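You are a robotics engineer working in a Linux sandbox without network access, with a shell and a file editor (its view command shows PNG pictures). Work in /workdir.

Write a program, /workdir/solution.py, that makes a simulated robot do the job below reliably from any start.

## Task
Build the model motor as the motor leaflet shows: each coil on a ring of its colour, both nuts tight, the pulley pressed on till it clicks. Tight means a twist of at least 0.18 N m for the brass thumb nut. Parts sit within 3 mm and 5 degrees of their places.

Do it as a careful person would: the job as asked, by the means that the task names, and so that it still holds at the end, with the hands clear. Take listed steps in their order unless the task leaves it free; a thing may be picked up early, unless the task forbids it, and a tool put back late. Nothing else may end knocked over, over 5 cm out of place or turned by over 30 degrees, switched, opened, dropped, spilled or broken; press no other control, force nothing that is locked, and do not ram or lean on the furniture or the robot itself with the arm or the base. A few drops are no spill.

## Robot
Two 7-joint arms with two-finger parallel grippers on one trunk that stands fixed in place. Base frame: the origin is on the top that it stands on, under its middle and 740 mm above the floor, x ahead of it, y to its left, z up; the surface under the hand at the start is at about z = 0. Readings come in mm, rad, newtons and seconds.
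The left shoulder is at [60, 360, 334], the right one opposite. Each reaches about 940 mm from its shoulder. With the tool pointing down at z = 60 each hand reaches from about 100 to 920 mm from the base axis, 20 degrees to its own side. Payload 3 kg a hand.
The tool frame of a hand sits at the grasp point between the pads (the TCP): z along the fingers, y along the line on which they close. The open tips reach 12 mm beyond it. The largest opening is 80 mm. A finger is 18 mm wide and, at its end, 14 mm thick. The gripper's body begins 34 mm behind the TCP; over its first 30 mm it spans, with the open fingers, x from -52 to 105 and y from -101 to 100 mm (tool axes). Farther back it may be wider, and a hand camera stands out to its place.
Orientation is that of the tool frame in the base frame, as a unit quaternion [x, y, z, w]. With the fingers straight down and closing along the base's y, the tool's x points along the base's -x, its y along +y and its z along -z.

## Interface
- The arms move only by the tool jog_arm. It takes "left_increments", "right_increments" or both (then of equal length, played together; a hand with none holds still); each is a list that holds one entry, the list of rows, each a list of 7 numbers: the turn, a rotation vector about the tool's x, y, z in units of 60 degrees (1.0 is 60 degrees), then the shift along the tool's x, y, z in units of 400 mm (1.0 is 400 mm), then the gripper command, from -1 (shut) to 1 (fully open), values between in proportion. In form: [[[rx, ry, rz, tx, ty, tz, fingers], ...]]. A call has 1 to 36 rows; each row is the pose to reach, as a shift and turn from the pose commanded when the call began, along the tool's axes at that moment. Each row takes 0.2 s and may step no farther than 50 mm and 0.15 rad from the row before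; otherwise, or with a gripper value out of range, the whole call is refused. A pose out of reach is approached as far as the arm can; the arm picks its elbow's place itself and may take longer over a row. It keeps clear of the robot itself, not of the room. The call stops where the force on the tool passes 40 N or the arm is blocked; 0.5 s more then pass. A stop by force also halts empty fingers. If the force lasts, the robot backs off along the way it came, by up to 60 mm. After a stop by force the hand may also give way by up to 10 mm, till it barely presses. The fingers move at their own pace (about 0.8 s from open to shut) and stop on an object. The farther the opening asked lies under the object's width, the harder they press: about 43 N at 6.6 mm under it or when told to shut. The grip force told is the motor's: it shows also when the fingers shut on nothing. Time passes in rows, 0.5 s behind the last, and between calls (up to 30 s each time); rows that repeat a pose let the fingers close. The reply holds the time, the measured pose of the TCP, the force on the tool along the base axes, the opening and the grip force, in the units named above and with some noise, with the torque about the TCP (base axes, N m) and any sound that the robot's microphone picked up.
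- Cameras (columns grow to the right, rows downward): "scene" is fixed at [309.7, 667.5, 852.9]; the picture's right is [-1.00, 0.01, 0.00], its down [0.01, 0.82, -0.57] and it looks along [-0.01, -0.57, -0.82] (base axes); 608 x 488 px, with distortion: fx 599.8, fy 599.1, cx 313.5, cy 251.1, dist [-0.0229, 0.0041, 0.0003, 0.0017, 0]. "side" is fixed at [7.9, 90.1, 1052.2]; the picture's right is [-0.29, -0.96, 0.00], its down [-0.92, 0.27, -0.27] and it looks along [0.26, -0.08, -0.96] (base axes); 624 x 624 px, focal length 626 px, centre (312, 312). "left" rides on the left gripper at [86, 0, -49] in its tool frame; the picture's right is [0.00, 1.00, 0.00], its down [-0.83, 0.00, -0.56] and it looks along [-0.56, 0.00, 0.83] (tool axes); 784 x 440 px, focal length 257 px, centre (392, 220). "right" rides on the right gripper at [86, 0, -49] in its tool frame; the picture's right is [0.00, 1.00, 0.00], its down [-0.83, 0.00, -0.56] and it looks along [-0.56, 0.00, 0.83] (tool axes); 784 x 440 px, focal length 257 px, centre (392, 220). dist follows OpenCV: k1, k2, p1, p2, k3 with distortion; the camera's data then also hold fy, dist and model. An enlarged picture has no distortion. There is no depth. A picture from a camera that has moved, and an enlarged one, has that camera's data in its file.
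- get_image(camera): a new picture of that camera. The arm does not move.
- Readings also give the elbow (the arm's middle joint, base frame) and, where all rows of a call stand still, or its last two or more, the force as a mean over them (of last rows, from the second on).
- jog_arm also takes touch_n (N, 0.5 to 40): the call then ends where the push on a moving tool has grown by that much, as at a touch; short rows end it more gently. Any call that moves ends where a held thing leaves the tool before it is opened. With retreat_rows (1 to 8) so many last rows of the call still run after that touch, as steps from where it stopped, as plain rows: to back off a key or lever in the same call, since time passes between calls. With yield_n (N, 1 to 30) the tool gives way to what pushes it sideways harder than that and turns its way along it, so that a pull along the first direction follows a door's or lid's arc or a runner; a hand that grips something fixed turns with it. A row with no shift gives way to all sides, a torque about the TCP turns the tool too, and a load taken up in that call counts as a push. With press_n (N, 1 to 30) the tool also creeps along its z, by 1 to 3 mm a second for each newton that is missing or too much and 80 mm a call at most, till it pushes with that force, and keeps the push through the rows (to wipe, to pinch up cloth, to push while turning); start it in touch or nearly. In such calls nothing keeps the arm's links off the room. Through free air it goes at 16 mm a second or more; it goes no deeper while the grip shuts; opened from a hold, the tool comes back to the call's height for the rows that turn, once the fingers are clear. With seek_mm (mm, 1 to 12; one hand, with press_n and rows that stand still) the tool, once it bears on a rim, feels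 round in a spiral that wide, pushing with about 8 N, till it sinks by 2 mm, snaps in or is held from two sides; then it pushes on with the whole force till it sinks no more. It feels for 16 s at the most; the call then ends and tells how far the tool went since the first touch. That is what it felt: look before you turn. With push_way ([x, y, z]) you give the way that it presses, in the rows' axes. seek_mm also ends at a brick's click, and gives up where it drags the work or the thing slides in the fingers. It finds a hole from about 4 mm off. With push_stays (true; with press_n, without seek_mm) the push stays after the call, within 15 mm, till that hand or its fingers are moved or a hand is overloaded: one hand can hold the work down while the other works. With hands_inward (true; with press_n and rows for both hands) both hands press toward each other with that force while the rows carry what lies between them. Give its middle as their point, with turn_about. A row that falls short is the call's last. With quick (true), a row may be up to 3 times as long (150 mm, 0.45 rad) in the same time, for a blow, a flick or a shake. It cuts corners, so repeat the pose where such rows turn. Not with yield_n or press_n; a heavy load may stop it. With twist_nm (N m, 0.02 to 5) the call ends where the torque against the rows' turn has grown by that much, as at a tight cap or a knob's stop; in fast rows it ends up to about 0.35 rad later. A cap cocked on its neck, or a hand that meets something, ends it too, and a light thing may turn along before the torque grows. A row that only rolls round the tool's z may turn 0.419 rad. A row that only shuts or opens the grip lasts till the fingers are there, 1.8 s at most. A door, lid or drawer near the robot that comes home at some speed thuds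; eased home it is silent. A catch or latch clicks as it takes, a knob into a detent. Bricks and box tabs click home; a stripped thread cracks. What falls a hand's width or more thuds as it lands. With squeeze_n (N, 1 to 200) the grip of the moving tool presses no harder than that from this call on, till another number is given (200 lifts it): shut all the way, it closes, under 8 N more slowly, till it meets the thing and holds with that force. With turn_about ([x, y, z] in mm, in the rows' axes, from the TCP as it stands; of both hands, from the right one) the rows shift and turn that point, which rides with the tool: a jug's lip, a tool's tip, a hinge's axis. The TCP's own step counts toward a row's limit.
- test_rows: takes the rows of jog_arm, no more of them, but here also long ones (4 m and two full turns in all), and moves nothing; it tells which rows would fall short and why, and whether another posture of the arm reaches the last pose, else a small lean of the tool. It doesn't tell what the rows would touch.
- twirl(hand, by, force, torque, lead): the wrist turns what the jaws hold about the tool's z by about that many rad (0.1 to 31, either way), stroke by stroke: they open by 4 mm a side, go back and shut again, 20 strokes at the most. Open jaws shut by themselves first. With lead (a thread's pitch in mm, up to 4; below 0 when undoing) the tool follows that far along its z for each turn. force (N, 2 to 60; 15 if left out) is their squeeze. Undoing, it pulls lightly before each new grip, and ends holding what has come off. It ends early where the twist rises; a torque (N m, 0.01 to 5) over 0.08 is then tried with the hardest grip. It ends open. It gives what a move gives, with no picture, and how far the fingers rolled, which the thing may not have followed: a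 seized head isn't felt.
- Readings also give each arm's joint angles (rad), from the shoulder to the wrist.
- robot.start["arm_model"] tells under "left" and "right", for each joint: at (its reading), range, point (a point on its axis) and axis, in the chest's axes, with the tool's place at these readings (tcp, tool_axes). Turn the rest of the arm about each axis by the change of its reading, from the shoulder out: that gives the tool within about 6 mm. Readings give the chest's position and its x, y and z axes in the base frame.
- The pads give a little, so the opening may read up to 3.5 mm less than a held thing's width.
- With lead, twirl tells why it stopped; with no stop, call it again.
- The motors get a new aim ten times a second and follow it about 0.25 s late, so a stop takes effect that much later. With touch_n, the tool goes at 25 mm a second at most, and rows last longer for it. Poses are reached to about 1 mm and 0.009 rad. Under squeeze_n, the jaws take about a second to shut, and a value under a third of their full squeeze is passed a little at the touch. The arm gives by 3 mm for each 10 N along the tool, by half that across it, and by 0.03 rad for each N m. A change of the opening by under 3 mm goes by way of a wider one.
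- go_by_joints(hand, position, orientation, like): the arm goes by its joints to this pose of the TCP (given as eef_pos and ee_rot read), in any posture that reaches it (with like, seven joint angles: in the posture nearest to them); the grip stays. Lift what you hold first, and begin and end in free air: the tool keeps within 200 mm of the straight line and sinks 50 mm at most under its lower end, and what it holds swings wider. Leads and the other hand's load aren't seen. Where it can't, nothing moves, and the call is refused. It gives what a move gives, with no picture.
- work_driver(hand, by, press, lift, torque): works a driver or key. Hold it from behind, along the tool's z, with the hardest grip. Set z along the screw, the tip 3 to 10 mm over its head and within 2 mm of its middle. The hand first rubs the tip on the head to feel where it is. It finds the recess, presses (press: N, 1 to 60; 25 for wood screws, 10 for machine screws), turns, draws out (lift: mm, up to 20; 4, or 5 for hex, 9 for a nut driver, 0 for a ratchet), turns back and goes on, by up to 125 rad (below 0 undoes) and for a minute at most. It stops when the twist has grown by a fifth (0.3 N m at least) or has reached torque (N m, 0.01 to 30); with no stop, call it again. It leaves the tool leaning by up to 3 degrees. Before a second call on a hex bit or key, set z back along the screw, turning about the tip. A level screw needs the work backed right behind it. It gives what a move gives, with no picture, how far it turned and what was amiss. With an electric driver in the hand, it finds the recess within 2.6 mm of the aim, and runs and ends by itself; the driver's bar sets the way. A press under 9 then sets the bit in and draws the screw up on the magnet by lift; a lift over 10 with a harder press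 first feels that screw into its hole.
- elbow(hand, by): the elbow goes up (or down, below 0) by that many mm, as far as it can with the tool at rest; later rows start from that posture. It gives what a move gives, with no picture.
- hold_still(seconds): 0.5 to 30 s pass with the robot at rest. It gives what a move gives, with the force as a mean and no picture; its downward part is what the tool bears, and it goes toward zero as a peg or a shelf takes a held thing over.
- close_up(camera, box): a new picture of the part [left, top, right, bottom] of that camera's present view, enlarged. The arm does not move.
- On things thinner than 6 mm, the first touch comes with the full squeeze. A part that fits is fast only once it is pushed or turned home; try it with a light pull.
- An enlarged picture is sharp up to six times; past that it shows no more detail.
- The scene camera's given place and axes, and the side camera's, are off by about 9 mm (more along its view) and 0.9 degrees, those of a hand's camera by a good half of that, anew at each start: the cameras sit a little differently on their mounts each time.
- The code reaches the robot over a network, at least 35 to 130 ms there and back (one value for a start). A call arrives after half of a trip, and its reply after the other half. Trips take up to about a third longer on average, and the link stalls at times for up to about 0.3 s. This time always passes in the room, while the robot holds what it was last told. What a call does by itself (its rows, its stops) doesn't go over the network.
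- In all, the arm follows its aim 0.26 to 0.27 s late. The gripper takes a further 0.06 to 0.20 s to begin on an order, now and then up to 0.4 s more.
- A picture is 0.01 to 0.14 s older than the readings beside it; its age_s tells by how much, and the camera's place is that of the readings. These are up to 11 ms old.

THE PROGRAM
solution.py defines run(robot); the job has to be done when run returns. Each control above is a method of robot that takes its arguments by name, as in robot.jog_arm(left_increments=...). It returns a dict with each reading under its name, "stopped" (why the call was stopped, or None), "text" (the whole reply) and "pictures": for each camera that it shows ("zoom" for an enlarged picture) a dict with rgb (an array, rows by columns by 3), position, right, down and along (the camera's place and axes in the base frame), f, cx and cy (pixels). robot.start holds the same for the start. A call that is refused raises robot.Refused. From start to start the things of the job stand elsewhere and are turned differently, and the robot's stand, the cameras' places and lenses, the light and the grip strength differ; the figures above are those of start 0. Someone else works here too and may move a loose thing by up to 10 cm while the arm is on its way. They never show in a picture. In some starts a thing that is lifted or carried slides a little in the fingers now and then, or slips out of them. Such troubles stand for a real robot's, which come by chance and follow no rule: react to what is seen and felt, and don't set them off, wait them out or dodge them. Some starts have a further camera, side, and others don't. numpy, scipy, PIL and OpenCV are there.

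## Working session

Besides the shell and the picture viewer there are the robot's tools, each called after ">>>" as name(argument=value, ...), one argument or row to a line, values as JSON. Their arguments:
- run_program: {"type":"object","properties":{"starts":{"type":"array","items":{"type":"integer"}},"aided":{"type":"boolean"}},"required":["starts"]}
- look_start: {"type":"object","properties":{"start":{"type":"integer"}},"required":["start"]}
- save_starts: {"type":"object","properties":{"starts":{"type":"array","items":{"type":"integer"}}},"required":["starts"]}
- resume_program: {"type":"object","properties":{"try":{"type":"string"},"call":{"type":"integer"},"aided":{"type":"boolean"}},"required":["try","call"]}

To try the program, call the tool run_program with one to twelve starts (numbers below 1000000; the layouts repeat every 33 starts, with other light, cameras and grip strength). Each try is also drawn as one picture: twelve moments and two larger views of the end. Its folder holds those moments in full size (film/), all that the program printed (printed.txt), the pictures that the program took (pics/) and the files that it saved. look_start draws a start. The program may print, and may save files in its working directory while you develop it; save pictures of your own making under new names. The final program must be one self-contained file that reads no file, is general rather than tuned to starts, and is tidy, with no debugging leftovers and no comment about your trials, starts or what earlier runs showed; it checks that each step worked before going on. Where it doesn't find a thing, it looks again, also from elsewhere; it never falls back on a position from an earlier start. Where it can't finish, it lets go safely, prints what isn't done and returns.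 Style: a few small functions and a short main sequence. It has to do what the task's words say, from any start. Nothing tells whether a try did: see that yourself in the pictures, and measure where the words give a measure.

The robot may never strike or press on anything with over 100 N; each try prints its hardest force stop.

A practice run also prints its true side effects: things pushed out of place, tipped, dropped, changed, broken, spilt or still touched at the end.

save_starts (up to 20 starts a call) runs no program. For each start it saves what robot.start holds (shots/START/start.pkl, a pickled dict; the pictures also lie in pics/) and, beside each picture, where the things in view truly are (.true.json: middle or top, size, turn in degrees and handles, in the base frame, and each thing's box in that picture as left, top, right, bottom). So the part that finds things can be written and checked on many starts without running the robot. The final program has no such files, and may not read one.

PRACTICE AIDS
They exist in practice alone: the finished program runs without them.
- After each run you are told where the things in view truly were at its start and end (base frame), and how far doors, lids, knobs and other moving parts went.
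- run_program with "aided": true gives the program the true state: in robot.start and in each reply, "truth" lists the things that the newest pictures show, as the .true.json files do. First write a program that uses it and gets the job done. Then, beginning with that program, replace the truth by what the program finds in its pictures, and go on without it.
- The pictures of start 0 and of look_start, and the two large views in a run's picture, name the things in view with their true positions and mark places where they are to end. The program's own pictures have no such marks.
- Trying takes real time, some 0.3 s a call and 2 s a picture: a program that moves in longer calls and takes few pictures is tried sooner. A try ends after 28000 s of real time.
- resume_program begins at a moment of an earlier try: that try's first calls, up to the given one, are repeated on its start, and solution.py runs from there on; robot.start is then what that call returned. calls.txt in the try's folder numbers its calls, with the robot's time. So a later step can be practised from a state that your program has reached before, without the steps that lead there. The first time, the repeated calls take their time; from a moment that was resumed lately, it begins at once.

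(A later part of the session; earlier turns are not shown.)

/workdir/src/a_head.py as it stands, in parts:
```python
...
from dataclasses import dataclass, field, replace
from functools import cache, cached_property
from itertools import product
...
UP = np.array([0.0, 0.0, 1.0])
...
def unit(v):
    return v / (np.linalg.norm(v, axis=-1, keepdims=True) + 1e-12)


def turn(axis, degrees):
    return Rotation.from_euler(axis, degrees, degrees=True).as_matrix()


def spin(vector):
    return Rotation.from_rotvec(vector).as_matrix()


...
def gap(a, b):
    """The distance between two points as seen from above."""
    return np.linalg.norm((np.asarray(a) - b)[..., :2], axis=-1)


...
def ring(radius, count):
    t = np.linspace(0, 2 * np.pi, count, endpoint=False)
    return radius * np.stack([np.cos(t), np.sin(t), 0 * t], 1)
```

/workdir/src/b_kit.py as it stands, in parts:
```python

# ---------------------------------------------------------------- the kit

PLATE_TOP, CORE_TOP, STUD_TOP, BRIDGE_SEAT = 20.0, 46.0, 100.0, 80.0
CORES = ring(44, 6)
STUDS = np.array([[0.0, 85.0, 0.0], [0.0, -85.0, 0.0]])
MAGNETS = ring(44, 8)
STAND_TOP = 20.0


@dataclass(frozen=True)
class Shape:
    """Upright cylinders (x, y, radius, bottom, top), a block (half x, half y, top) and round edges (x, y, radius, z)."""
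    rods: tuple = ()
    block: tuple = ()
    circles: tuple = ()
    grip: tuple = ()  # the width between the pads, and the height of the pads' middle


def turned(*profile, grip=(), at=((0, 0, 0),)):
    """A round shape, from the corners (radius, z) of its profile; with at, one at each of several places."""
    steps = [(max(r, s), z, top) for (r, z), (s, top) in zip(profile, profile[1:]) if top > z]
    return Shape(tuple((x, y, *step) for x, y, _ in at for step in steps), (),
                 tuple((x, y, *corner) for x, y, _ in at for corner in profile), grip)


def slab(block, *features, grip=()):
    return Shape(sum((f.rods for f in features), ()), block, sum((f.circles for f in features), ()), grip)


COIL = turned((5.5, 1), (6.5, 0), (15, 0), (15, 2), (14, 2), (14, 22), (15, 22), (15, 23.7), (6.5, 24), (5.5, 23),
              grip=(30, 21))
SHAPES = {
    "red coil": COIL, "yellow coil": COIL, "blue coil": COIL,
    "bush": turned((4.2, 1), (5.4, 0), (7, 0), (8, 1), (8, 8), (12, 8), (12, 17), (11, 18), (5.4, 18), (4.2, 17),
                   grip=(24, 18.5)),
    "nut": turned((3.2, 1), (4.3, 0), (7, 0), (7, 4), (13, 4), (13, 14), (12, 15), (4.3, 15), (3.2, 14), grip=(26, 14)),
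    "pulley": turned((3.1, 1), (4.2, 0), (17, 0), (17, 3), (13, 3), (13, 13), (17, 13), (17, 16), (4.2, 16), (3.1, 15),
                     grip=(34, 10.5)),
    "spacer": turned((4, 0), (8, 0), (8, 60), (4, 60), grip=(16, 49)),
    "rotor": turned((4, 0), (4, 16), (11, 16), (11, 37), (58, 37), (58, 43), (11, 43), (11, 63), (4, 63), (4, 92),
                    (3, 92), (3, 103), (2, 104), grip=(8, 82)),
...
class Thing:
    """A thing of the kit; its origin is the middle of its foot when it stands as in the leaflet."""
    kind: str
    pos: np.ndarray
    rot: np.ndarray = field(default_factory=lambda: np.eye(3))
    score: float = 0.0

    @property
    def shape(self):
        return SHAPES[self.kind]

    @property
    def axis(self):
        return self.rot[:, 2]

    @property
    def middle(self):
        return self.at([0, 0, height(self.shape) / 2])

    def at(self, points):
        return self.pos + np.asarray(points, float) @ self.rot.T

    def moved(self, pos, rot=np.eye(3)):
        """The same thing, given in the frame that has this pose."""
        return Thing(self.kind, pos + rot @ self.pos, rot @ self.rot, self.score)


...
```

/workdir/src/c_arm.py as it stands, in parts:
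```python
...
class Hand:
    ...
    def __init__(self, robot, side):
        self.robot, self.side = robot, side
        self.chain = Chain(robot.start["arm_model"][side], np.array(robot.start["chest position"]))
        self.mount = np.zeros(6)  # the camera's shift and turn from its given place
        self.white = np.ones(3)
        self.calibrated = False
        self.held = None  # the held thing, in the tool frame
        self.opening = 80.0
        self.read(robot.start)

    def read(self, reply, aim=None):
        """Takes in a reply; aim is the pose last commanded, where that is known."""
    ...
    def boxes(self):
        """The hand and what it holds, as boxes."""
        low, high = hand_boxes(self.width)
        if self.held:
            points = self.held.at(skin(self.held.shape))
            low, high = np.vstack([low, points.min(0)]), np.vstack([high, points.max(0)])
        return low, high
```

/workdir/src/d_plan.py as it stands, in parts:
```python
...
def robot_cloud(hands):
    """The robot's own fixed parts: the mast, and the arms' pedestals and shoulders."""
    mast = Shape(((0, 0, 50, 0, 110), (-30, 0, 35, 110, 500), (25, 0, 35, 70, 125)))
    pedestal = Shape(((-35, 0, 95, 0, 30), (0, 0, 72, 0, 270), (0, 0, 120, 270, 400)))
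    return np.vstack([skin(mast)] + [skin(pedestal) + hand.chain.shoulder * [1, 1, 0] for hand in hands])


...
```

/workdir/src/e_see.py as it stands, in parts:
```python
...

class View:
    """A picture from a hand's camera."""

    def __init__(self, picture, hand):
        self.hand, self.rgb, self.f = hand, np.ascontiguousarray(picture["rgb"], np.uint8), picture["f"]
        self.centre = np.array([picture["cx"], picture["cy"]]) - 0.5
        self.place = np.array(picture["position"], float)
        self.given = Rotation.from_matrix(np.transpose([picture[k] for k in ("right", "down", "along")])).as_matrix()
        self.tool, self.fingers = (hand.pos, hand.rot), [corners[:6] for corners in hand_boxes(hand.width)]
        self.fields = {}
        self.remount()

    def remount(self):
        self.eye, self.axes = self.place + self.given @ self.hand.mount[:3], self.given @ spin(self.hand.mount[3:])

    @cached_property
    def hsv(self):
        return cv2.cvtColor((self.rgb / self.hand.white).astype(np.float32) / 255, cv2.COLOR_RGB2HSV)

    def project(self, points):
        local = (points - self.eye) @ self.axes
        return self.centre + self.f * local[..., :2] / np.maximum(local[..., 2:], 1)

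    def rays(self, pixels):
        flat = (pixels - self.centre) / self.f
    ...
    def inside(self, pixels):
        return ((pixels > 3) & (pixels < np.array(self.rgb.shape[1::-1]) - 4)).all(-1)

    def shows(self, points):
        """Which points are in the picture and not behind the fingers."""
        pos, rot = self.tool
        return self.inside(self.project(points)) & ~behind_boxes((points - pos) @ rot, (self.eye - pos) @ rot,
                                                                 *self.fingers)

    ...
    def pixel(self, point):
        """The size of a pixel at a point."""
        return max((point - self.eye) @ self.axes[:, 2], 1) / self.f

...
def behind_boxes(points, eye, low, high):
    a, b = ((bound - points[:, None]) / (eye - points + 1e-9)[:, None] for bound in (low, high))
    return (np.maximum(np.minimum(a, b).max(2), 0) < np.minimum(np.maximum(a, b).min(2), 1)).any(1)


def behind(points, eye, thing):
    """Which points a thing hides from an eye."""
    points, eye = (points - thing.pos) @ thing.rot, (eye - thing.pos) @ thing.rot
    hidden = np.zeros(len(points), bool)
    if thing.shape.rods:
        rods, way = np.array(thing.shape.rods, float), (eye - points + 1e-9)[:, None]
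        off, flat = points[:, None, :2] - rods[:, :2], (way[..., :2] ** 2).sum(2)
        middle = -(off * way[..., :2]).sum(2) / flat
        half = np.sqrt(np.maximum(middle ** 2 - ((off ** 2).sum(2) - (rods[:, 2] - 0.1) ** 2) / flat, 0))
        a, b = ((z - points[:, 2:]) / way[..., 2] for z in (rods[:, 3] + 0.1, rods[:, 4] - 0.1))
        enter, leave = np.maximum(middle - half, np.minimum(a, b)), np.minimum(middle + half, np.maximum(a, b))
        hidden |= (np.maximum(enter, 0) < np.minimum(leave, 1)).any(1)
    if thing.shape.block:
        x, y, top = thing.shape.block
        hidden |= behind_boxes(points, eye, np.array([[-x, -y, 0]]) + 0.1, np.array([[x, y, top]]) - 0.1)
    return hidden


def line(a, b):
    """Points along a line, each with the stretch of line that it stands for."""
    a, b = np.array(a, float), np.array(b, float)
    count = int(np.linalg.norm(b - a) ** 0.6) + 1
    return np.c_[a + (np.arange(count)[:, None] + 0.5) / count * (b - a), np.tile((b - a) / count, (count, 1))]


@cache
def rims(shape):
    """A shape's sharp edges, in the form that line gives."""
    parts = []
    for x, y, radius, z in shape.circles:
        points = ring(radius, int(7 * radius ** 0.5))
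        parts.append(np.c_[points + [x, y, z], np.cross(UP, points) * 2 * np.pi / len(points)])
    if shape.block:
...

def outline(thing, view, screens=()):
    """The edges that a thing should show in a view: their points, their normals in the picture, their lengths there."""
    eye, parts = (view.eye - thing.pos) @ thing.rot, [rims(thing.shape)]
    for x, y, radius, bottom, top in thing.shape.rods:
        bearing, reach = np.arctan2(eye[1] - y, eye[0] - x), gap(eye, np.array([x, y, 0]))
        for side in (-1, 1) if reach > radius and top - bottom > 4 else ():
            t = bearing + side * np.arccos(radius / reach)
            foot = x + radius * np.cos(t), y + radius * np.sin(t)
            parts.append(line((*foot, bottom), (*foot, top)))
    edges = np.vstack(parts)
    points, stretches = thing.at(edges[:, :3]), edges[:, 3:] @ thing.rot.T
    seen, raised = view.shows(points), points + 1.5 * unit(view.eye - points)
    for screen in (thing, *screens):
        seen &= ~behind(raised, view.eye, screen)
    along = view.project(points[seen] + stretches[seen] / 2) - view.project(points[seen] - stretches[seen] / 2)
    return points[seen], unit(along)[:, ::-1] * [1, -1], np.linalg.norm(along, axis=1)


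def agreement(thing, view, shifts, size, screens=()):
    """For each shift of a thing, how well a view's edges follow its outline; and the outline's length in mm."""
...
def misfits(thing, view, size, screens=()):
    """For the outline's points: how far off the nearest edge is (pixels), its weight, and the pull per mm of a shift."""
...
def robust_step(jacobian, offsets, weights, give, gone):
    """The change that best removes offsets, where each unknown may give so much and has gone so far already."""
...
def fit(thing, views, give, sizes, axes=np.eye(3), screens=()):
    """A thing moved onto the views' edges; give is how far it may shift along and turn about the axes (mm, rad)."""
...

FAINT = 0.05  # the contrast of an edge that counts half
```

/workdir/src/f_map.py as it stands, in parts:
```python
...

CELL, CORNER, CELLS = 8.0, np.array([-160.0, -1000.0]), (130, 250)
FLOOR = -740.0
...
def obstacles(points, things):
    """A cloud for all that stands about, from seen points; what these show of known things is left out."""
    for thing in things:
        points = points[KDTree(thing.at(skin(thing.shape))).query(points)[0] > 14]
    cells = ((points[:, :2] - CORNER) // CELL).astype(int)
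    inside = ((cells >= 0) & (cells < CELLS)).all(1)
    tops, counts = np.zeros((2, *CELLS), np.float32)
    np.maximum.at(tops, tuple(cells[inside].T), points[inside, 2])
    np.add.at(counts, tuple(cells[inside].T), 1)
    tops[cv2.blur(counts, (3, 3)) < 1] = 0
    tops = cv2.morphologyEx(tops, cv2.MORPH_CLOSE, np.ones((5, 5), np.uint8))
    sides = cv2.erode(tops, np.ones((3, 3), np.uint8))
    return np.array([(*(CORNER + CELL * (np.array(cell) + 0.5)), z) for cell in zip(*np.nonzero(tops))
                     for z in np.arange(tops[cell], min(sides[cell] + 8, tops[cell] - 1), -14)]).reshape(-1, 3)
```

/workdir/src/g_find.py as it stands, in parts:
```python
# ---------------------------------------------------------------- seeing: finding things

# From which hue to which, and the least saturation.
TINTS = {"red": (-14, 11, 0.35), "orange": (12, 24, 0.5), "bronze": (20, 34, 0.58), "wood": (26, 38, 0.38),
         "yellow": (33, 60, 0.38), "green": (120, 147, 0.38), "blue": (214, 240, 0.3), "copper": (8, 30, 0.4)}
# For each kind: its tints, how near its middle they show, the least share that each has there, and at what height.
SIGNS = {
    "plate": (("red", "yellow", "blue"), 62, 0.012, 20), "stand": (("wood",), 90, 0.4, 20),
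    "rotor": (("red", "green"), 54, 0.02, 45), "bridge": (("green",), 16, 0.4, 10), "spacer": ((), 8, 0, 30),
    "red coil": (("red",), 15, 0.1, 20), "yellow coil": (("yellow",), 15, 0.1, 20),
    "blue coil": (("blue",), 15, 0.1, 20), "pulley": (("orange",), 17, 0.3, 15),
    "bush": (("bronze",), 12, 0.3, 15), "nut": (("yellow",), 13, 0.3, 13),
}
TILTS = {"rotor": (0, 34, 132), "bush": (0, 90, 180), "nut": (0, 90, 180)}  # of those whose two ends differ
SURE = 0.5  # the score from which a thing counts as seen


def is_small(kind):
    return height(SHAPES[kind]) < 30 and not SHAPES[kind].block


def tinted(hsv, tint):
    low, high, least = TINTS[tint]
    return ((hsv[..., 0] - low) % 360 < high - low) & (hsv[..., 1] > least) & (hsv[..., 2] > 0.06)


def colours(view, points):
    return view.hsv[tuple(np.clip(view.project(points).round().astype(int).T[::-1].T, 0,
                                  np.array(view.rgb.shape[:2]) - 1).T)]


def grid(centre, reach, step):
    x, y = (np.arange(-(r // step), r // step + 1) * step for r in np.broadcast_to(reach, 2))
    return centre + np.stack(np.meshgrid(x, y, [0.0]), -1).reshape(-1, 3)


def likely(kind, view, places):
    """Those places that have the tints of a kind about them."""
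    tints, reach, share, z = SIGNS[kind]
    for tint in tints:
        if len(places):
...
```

View /workdir/v/a.png

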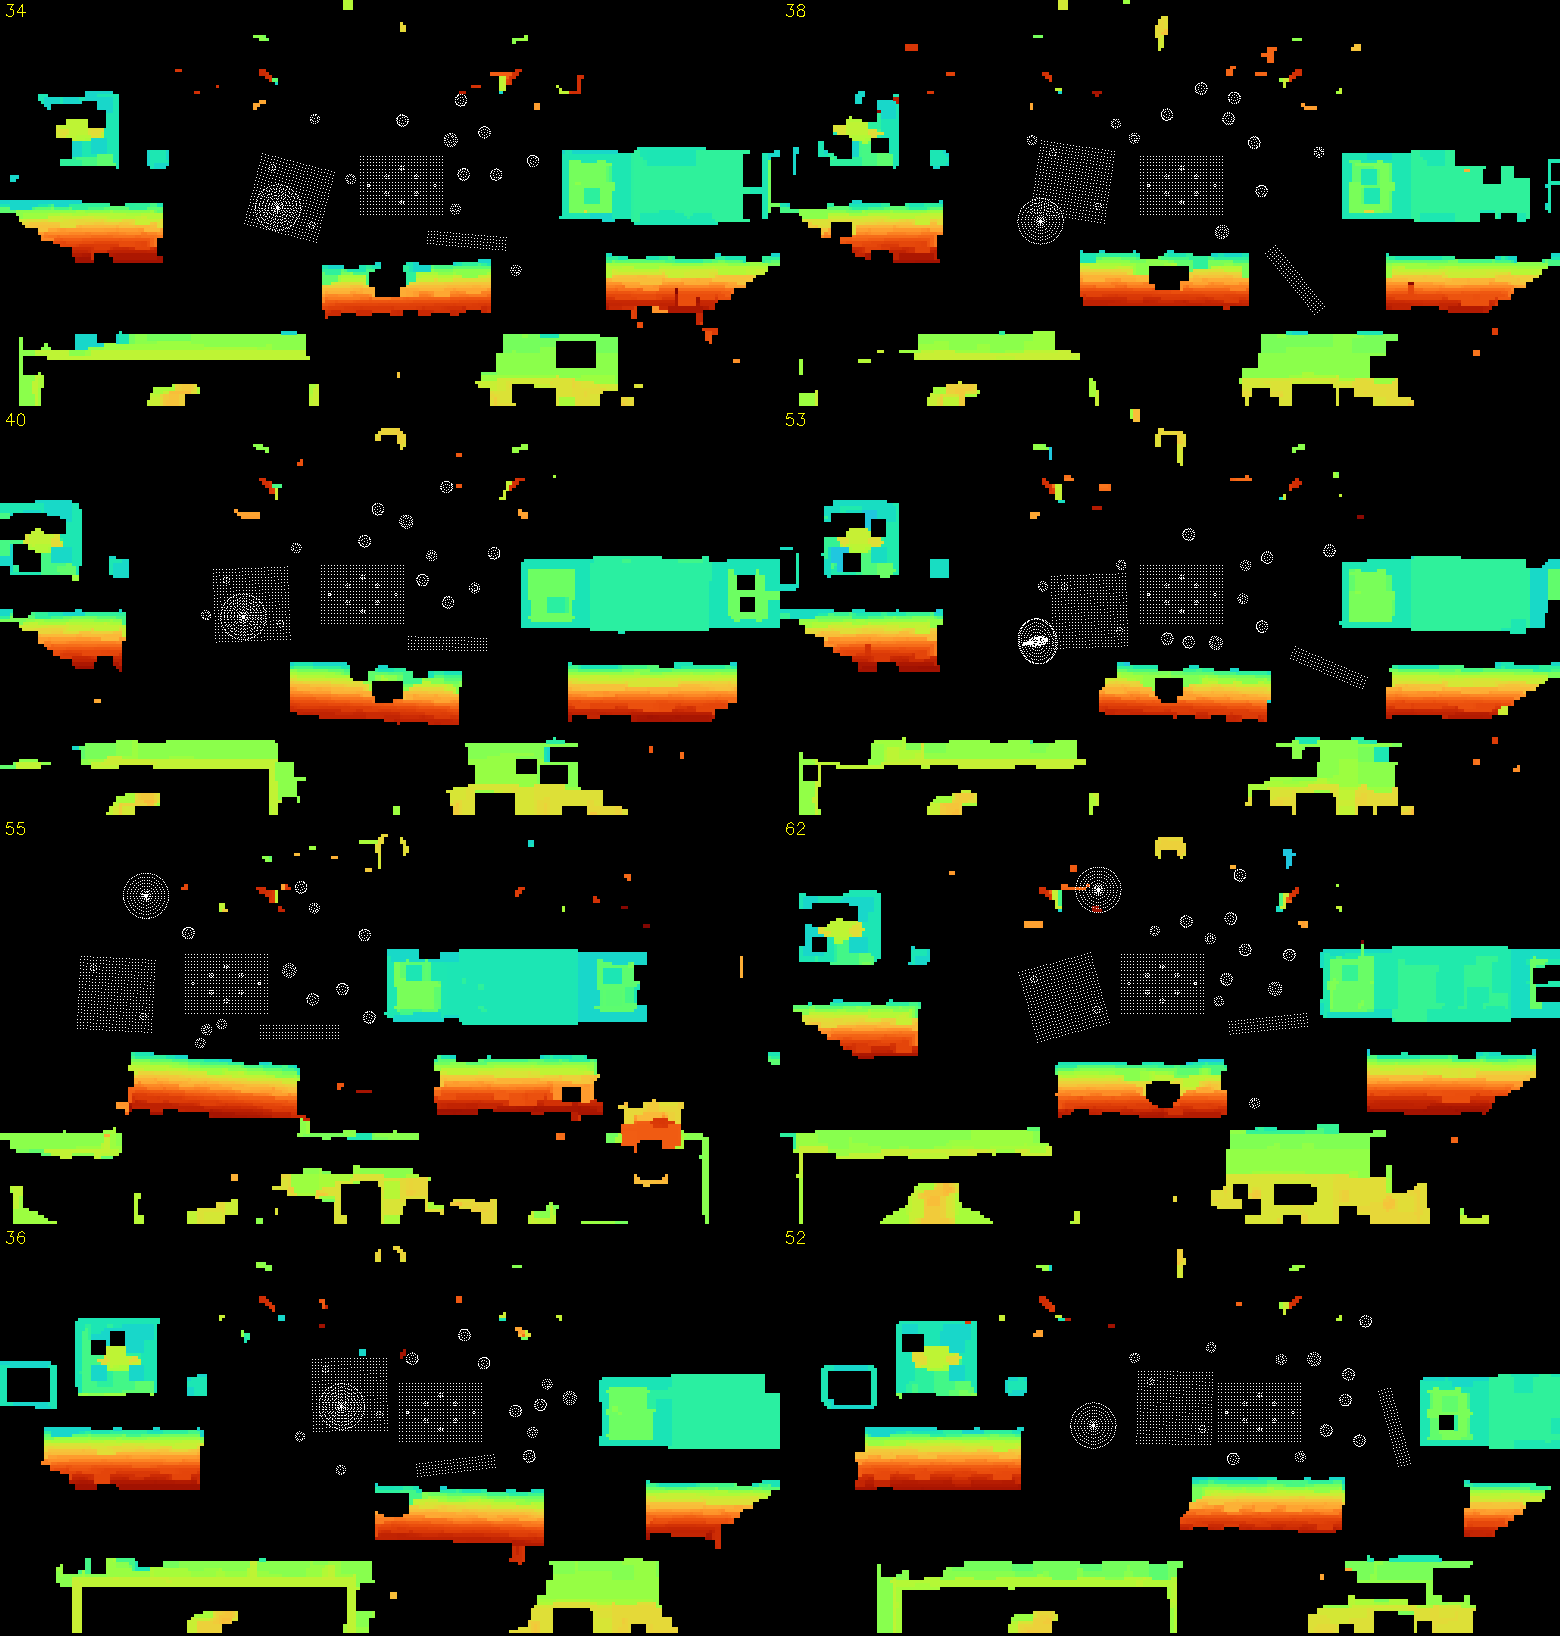

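```bash
cd /workdir
python3 - <<'E'
import re
def sub(f,a,b,n=1):
    s=open(f).read();assert a in s,(f,a);open(f,'w').write(s.replace(a,b))
def between(f,a,b,new):
    s=open(f).read();i=s.index(a);j=s.index(b,i) if b else len(s);open(f,'w').write(s[:i]+new+s[j:])
open('src/b_kit.py','w').write('''# ---------------------------------------------------------------- the kit

CORES = ring(44, 6)
STUDS = np.array([[0.0, 85.0, 0.0], [0.0, -85.0, 0.0]])
SLAB_TOP = 20.0  # of the motor's base plate and of the wooden stand


@dataclass(frozen=True)
class Shape:
    """Upright rods (x, y, radius, bottom, top), blocks (half x, half y, bottom, top), round edges (x, y, radius, z)."""
    rods: tuple = ()
    blocks: tuple = ()
    circles: tuple = ()

    def __add__(self, other):
        return Shape(self.rods + other.rods, self.blocks + other.blocks, self.circles + other.circles)

    def at(self, *places):
        """The shape at each of some places; blocks only change their height."""
        return Shape(tuple((a + x, b + y, r, low + z, top + z) for x, y, z in places for a, b, r, low, top in self.rods),
                     tuple((a, b, low + z, top + z) for x, y, z in places for a, b, low, top in self.blocks),
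                     tuple((a + x, b + y, r, c + z) for x, y, z in places for a, b, r, c in self.circles))

    @cached_property
    def height(self):
        return max(solid[-1] for solid in self.rods + self.blocks)

    @cached_property
    def skin(self):
        """Points all over the surface."""
        points = []
        for x, y, radius, bottom, top in self.rods:
            for z in np.linspace(bottom, top, int((top - bottom) / 7) + 2):
                points.append(ring(radius, max(8, int(radius * 1.3))) + [x, y, z])
            points += [ring(r, int(r) + 1) + [x, y, top] for r in np.arange(0, radius - 4, 8)]
        for a, b, bottom, top in self.blocks:
            face = np.array(list(product(np.linspace(-a, a, int(a / 4) + 1), np.linspace(-b, b, int(b / 4) + 1), [0])))
            rim = face[(abs(face[:, 0]) == a) | (abs(face[:, 1]) == b)]
            points += [face + top * UP, rim + (bottom + top) / 2 * UP, rim + bottom * UP]
        return np.vstack(points)

    @cached_property
    def rims(self):
        """The sharp edges, in the form that line gives."""
        parts = []
        for x, y, radius, z in self.circles:
            points = ring(radius, int(7 * radius ** 0.5))
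            parts.append(np.c_[points + [x, y, z], np.cross(UP, points) * 2 * np.pi / len(points)])
        for a, b, *levels in self.blocks:
            corners = [(a, b), (-a, b), (-a, -b), (a, -b), (a, b)]
            parts += [line((*p, z), (*q, z)) for p, q in zip(corners, corners[1:]) for z in levels]
        return np.vstack(parts)


def turned(*profile):
    """A round shape, from the corners (radius, z) of its profile."""
    rods = tuple((0, 0, max(r, s), z, top) for (r, z), (s, top) in zip(profile, profile[1:]) if top > z)
    return Shape(rods, (), tuple((0, 0, *corner) for corner in profile))


def block(half_x, half_y, top):
    return Shape(blocks=((half_x, half_y, 0, top),))


@dataclass(eq=False)
class Kind:
    """What is known of one kind of thing."""
    name: str
    shape: Shape
    tints: tuple = ()  # the tints that show within reach of its middle, each with at least that share
    reach: float = 0.0
    share: float = 0.3
    tilts: tuple = (0, 90)  # in which it can rest; with one over 90 among them, its two ends differ
    width: float = 0.0  # between the pads
    waist: float = 0.0  # where on its axis it is gripped
    ledge: float = 0.0  # the finger tips stay this far over its foot

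    @property
    def small(self):
        return 0 < self.reach < 18 and not self.shape.blocks

    @property
    def reversible(self):
        return max(self.tilts) <= 90


BOBBIN = turned((5.5, 1), (6.5, 0), (15, 0), (15, 2), (14, 2), (14, 22), (15, 22), (15, 23.7), (6.5, 24), (5.5, 23))
COILS = {tint: Kind(f"{tint} coil", BOBBIN, (tint,), 15, 0.1, width=30, waist=12, ledge=12)
         for tint in ("red", "yellow", "blue")}
BUSH = Kind("bush", turned((4.2, 1), (5.4, 0), (7, 0), (8, 1), (8, 8), (12, 8), (12, 17), (11, 18), (5.4, 18), (4.2, 17)),
            ("bronze",), 12, tilts=(0, 63, 90, 180), width=24, waist=13, ledge=9.5)
NUT = Kind("nut", turned((3.2, 1), (4.3, 0), (7, 0), (7, 4), (13, 4), (13, 14), (12, 15), (4.3, 15), (3.2, 14)),
           ("yellow",), 13, tilts=(0, 90, 180), width=26, waist=9.5, ledge=5)
PULLEY = Kind("pulley", turned((3.1, 1), (4.2, 0), (17, 0), (17, 3), (13, 3), (13, 13), (17, 13), (17, 16), (4.2, 16),
                               (3.1, 15)), ("orange",), 17, width=34, waist=8, ledge=1.5)
SPACER = Kind("spacer", turned((4, 0), (8, 0), (8, 60), (4, 60)), width=16, waist=49)
ROTOR = Kind("rotor", turned((4, 0), (4, 16), (11, 16), (11, 37), (58, 37), (58, 43), (11, 43), (11, 63), (4, 63),
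                             (4, 92), (3, 92), (3, 103), (2, 104)),
             ("red", "green"), 54, 0.02, (0, 34, 132), width=8, waist=82)
BRIDGE = Kind("bridge", block(16, 100, 10) + turned((8.2, 10)) + turned((3.8, 10)).at(*STUDS),
              ("green",), 16, 0.4, (0,), width=32, waist=5, ledge=1.5)
PLATE = Kind("base plate", block(75, 105, SLAB_TOP) + turned((8, 19.6)) + turned((3, 20), (3, 100)).at(*STUDS)
             + turned((18.3, 20), (13.1, 20), (5, 20), (5, 44), (3.5, 46)).at(*CORES), tuple(COILS), 62, 0.012, (0,))
STAND = Kind("stand", block(92.5, 95, SLAB_TOP), ("wood",), 90, 0.4, (0,))
PARTS = [ROTOR, BRIDGE, PULLEY] + 2 * [*COILS.values(), BUSH, NUT, SPACER]


@dataclass(eq=False)
class Thing:
    """A thing at a pose; its origin is the middle of its foot when it stands as in the leaflet."""
    kind: Kind
    pos: np.ndarray
    rot: np.ndarray = field(default_factory=lambda: np.eye(3))
    score: float = 0.0  # how well the last pictures bore it out

    @property
    def shape(self):
        return self.kind.shape

    @property
    def axis(self):
        return self.rot[:, 2]

    @property
    def middle(self):
        return self.at(self.shape.height / 2 * UP)

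    @property
    def skin(self):
        return self.at(self.shape.skin)

    def at(self, points):
        return self.pos + np.asarray(points, float) @ self.rot.T

    def moved(self, pos, rot=np.eye(3)):
        """The same thing, carried by a frame that goes from the origin to this pose."""
        return replace(self, pos=pos + rot @ self.pos, rot=rot @ self.rot)

    def within(self, pos, rot):
        """The same thing, given in the frame that has this pose."""
        return self.moved(-rot.T @ pos, rot.T)

    def reversed(self):
        return replace(self, pos=self.at(self.shape.height * UP), rot=self.rot @ turn("x", 180))

    def covers(self, points):
        """Which points lie over or under its first block."""
        return (abs((points - self.pos) @ self.rot)[..., :2] < self.shape.blocks[0][:2]).all(-1)


''')
open('src/a_head.py','a').write('''def line(a, b):
    """Points along a line, each with the stretch of line that it stands for."""
    a, b = np.array(a, float), np.array(b, float)
    count = int(np.linalg.norm(b - a) ** 0.6) + 1
    return np.c_[a + (np.arange(count)[:, None] + 0.5) / count * (b - a), np.tile((b - a) / count, (count, 1))]


def grid(centre, reach, step):
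    """Points on a level plane about a centre."""
    x, y = (np.arange(-(r // step), r // step + 1) * step for r in np.broadcast_to(reach, 2))
    return centre + np.stack(np.meshgrid(x, y, [0.0]), -1).reshape(-1, 3)


''')
sub('src/a_head.py','import cache, cached_property','import cached_property')
f='src/e_see.py'
between(f,'def line(a, b)','def outline','')
sub(f,'[rims(thing.shape)]','[thing.shape.rims]')
between(f,'    if thing.shape.block:','    return hidden','''    for x, y, bottom, top in thing.shape.blocks:
        hidden |= behind_boxes(points, eye, np.array([[-x, -y, bottom]]) + 0.1, np.array([[x, y, top]]) - 0.1)
''')
between(f,'FAINT = 0.05',None,'')
sub(f,'class View:','FAINT = 0.05  # the contrast of an edge that counts half\n\n\nclass View:')
sub('src/d_plan.py','''[skin(mast)] + [skin(pedestal) +''','[mast.skin] + [pedestal.skin +')
sub('src/c_arm.py','points = self.held.at(skin(self.held.shape))','points = self.held.skin')
sub('src/c_arm.py','        self.calibrated = False\n','')
f='src/f_map.py'
sub(f,'KDTree(thing.at(skin(thing.shape)))','KDTree(thing.skin)')
sub(f,'(130, 250)','(115, 250)')
sub(f,"    sides = cv2.erode","""    _, islands, sizes, _ = cv2.connectedComponentsWithStats((tops > 0).astype(np.uint8))
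    tops[sizes[islands, cv2.CC_STAT_AREA] < 40] = 0
    sides = cv2.erode""")
open('src/g_find.py','w').write('''# ---------------------------------------------------------------- seeing: finding things

# From which hue to which, and the least saturation.
TINTS = {"red": (-14, 11, 0.35), "orange": (12, 24, 0.5), "bronze": (20, 34, 0.58), "wood": (26, 38, 0.38),
         "yellow": (33, 60, 0.38), "green": (120, 147, 0.38), "blue": (214, 240, 0.3), "copper": (8, 30, 0.4)}
SURE = 0.48  # the score from which a thing counts as seen


def tinted(hsv, tint):
    low, high, least = TINTS[tint]
    return ((hsv[..., 0] - low) % 360 < high - low) & (hsv[..., 1] > least) & (hsv[..., 2] > 0.06)


def colours(view, points):
    columns, rows = view.project(points[view.shows(points)]).round().astype(int).T
    return view.hsv[rows, columns]


def likely(kind, view, places):
    """Those places that are in view and have the tints of a kind about them."""
    lift = min(0.8 * kind.shape.height, 45 if kind is ROTOR else SLAB_TOP) * UP
    places = places[view.inside(view.project(places + lift))]
    for tint in kind.tints:
        if len(places):
            side = int(2 * kind.reach / view.pixel(places.mean(0) + lift)) + 1
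            near = cv2.blur(tinted(view.hsv, tint).astype(np.float32), (side, side))
            places = places[map_coordinates(near, view.project(places + lift).T[::-1], order=0) > kind.share]
    return places


def resting(kind, tilts):
    """The ways in which a kind can lie on a level surface at some tilts, with its middle over the origin."""
    poses = []
    for tilt in tilts:
        step = 6 if kind.shape.blocks else 15 if tilt % 180 else 360
        for yaw in range(0, 180 if kind.reversible else 360, step):
            thing = Thing(kind, np.zeros(3), turn("z", yaw) @ turn("y", tilt))
            poses.append(thing.moved(-np.r_[thing.middle[:2], thing.skin[:, 2].min()]))
    return poses


def apart(things, least):
    """The best things, without those that lie near a better one."""
    kept = []
    for thing in sorted(things, key=lambda thing: -thing.score):
        if all(gap(thing.middle, other.middle) > least for other in kept):
            kept.append(thing)
    return kept


def guesses(poses, view, places, size, screens):
    """The poses and places at which a thing's outline follows a view's edges best."""
    side = max(view.eye[2] / 7, 25)
    patches = np.unique(places // [side, side, 5], axis=0, return_inverse=True)[1].ravel()
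    for patch in np.unique(patches):
        own = places[patches == patch]
        scores = np.array([agreement(pose.moved(own.mean(0)), view, own - own.mean(0), size, screens)[0]
                           for pose in poses])
        while scores.max() > 0.22:
            pose, place = np.unravel_index(scores.argmax(), scores.shape)
            yield replace(poses[pose].moved(own[place]), score=scores.max())
            scores[:, gap(own, own[place]) < 20] = 0


def overlap(thing, view):
    """How well a small thing covers the patch of its tint (0 to 1), and the shift that would centre it on the patch."""
    points = grid(thing.middle, thing.kind.reach + 9, 1.2)
    points = points[view.shows(points) & (gap(points, thing.middle) < thing.kind.reach + 9)]
    covered, hsv = behind(points + 50 * unit(points - view.eye), view.eye, thing), colours(view, points)
    patch = tinted(hsv, thing.kind.tints[0])
    if patch.sum() < 20 or not covered.any():
        return 0.0, np.zeros(3)
    patch |= tinted(hsv, "copper") & (thing.shape is BOBBIN)
    return (covered & patch).sum() / (covered | patch).sum(), points[patch].mean(0) - points[covered].mean(0)


def scales(thing, views, size):
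    """Pixel sizes to fit at, from size down to the finest that the views give."""
    finest = max(0.3, min(view.pixel(thing.middle) for view in views))
    return [*np.geomspace(max(size, finest), finest, 4), finest]


def settled(thing, views, size, screens=()):
    """A resting thing, fitted to views from a guess that is good to about size."""
    loose = thing.kind is ROTOR
    thing = fit(thing, views, [8, 8, 0.1 + 3 * loose, 0.1 * loose, 0.1 * loose, 0.2], scales(thing, views, size),
                screens=screens)
    if thing.kind.small:
        thing.score = (thing.score + np.mean([overlap(thing, view)[0] for view in views])) / 2
    return thing


def examined(guess, views, screens):
    """The small thing at the place of an upright guess, in the resting pose that suits the views best."""
    poses = [pose.moved(guess.pos) for pose in resting(guess.kind, guess.kind.tilts)]
    level = [pose for pose in poses if abs(pose.axis[2]) > 0.9]
    poses = [pose.moved(overlap(pose, views[0])[1]) for pose in poses if pose not in level]
    poses.sort(key=lambda pose: -overlap(pose, views[0])[0])
    return max((settled(pose, views, 1.4, screens) for pose in level + poses[:3]), key=lambda thing: thing.score)


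def search(kind, views, places, count=1, screens=()):
    """The things of a kind that views show at some places, the best first; places lie on a grid of 2 mm."""
    size, found = 2.0 if kind.small or kind is SPACER else 4.0, []
    places = places[((places[:, :2] - places[:1, :2]) % size < 1).all(1)]
    for tilt in kind.tilts[:1 if kind.small else None]:
        poses, rough = resting(kind, [tilt]), []
        for view in views:
            own = places[abs(places[:, 1] - view.eye[1]) < (110 if len(views) > 4 else np.inf)]
            rough += guesses(poses, view, likely(kind, view, own), size, screens)
        for thing in apart(rough, 10)[:3 + 2 * count]:
            best = sorted((v for v in views if v.shows(thing.middle[None])[0]), key=lambda v: gap(v.eye, thing.pos))
            best = [view for view in best if view.hand is best[0].hand][:3]
            if best:
                found.append(examined(thing, best, screens) if kind.small else settled(thing, best, size, screens))
        found = apart([thing for thing in found if thing.score > SURE], 15)
        if len(found) >= count:
            break
    return found


def calibrate(plate, views, size):
    """Fits the mount of one hand's camera, and the plate's place, to its views of the plate."""
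    hand, gone = views[0].hand, np.r_[np.zeros(6), views[0].hand.mount]
    for size in np.geomspace(size, 0.35, 9):
        rows = []
        for view in views:
            points, offsets, weights, pull = misfits(plate, view, size)
            rows.append(np.c_[pull, np.cross(points - plate.pos, pull), -pull @ view.axes,
                              -np.cross(points - view.eye, pull) @ view.axes, offsets, weights])
        rows = np.vstack(rows)
        change = robust_step(rows[:, :12], rows[:, 12], rows[:, 13], [50, 50, 0, 0, 0, 0.2] + [4] * 3 + [0.008] * 3, gone)
        gone = gone + change
        plate, hand.mount = replace(plate, pos=plate.pos + change[:3], rot=spin(change[3:6]) @ plate.rot), gone[6:]
    return fit(plate, views, np.zeros(6), [0.35])


''')
f='src/e_see.py'
between(f,"        self.remount()\n\n    def remount","    @cached_property\n    def hsv",'''
    @property
    def eye(self):
        return self.place + self.given @ self.hand.mount[:3]

    @property
    def axes(self):
        return self.given @ spin(self.hand.mount[3:])

''')
E
cat src/e_see.py | head -60
```

```text
# ---------------------------------------------------------------- seeing: outlines against edges

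FAINT = 0.05  # the contrast of an edge that counts half


class View:
    """A picture from a hand's camera."""

    def __init__(self, picture, hand):
        self.hand, self.rgb, self.f = hand, np.ascontiguousarray(picture["rgb"], np.uint8), picture["f"]
        self.centre = np.array([picture["cx"], picture["cy"]]) - 0.5
        self.place = np.array(picture["position"], float)
        self.given = Rotation.from_matrix(np.transpose([picture[k] for k in ("right", "down", "along")])).as_matrix()
        self.tool, self.fingers = (hand.pos, hand.rot), [corners[:6] for corners in hand_boxes(hand.width)]
        self.fields = {}

    @property
    def eye(self):
        return self.place + self.given @ self.hand.mount[:3]

    @property
    def axes(self):
        return self.given @ spin(self.hand.mount[3:])

    @cached_property
    def hsv(self):
        return cv2.cvtColor((self.rgb / self.hand.white).astype(np.float32) / 255, cv2.COLOR_RGB2HSV)

    def project(self, points):
        local = (points - self.eye) @ self.axes
        return self.centre + self.f * local[..., :2] / np.maximum(local[..., 2:], 1)

    def rays(self, pixels):
        flat = (pixels - self.centre) / self.f
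        return np.concatenate([flat, np.ones_like(flat[..., :1])], -1) @ self.axes.T

    def inside(self, pixels):
        return ((pixels > 3) & (pixels < np.array(self.rgb.shape[1::-1]) - 4)).all(-1)

    def shows(self, points):
        """Which points are in the picture and not behind the fingers."""
        pos, rot = self.tool
        return self.inside(self.project(points)) & ~behind_boxes((points - pos) @ rot, (self.eye - pos) @ rot,
                                                                 *self.fingers)

    def clear(self):
        """The picture's pixels that the fingers leave free."""
        mask = np.ones(self.rgb.shape[:2], np.uint8)
        for low, high in zip(*self.fingers):
            corners = np.array(list(product(*zip(low - 3, high + 3)))) @ self.tool[1].T + self.tool[0]
            cv2.fillConvexPoly(mask, cv2.convexHull(self.project(corners).astype(np.int32)), 0)
        return mask

    def pixel(self, point):
        """The size of a pixel at a point."""
        return max((point - self.eye) @ self.axes[:, 2], 1) / self.f

    def shrink(self, point, size):
        """The factor by which to shrink the picture for pixels of about that size at a point."""
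        return 2 ** (max(0, round(2 * np.log2(size / self.pixel(point)))) / 2)
```

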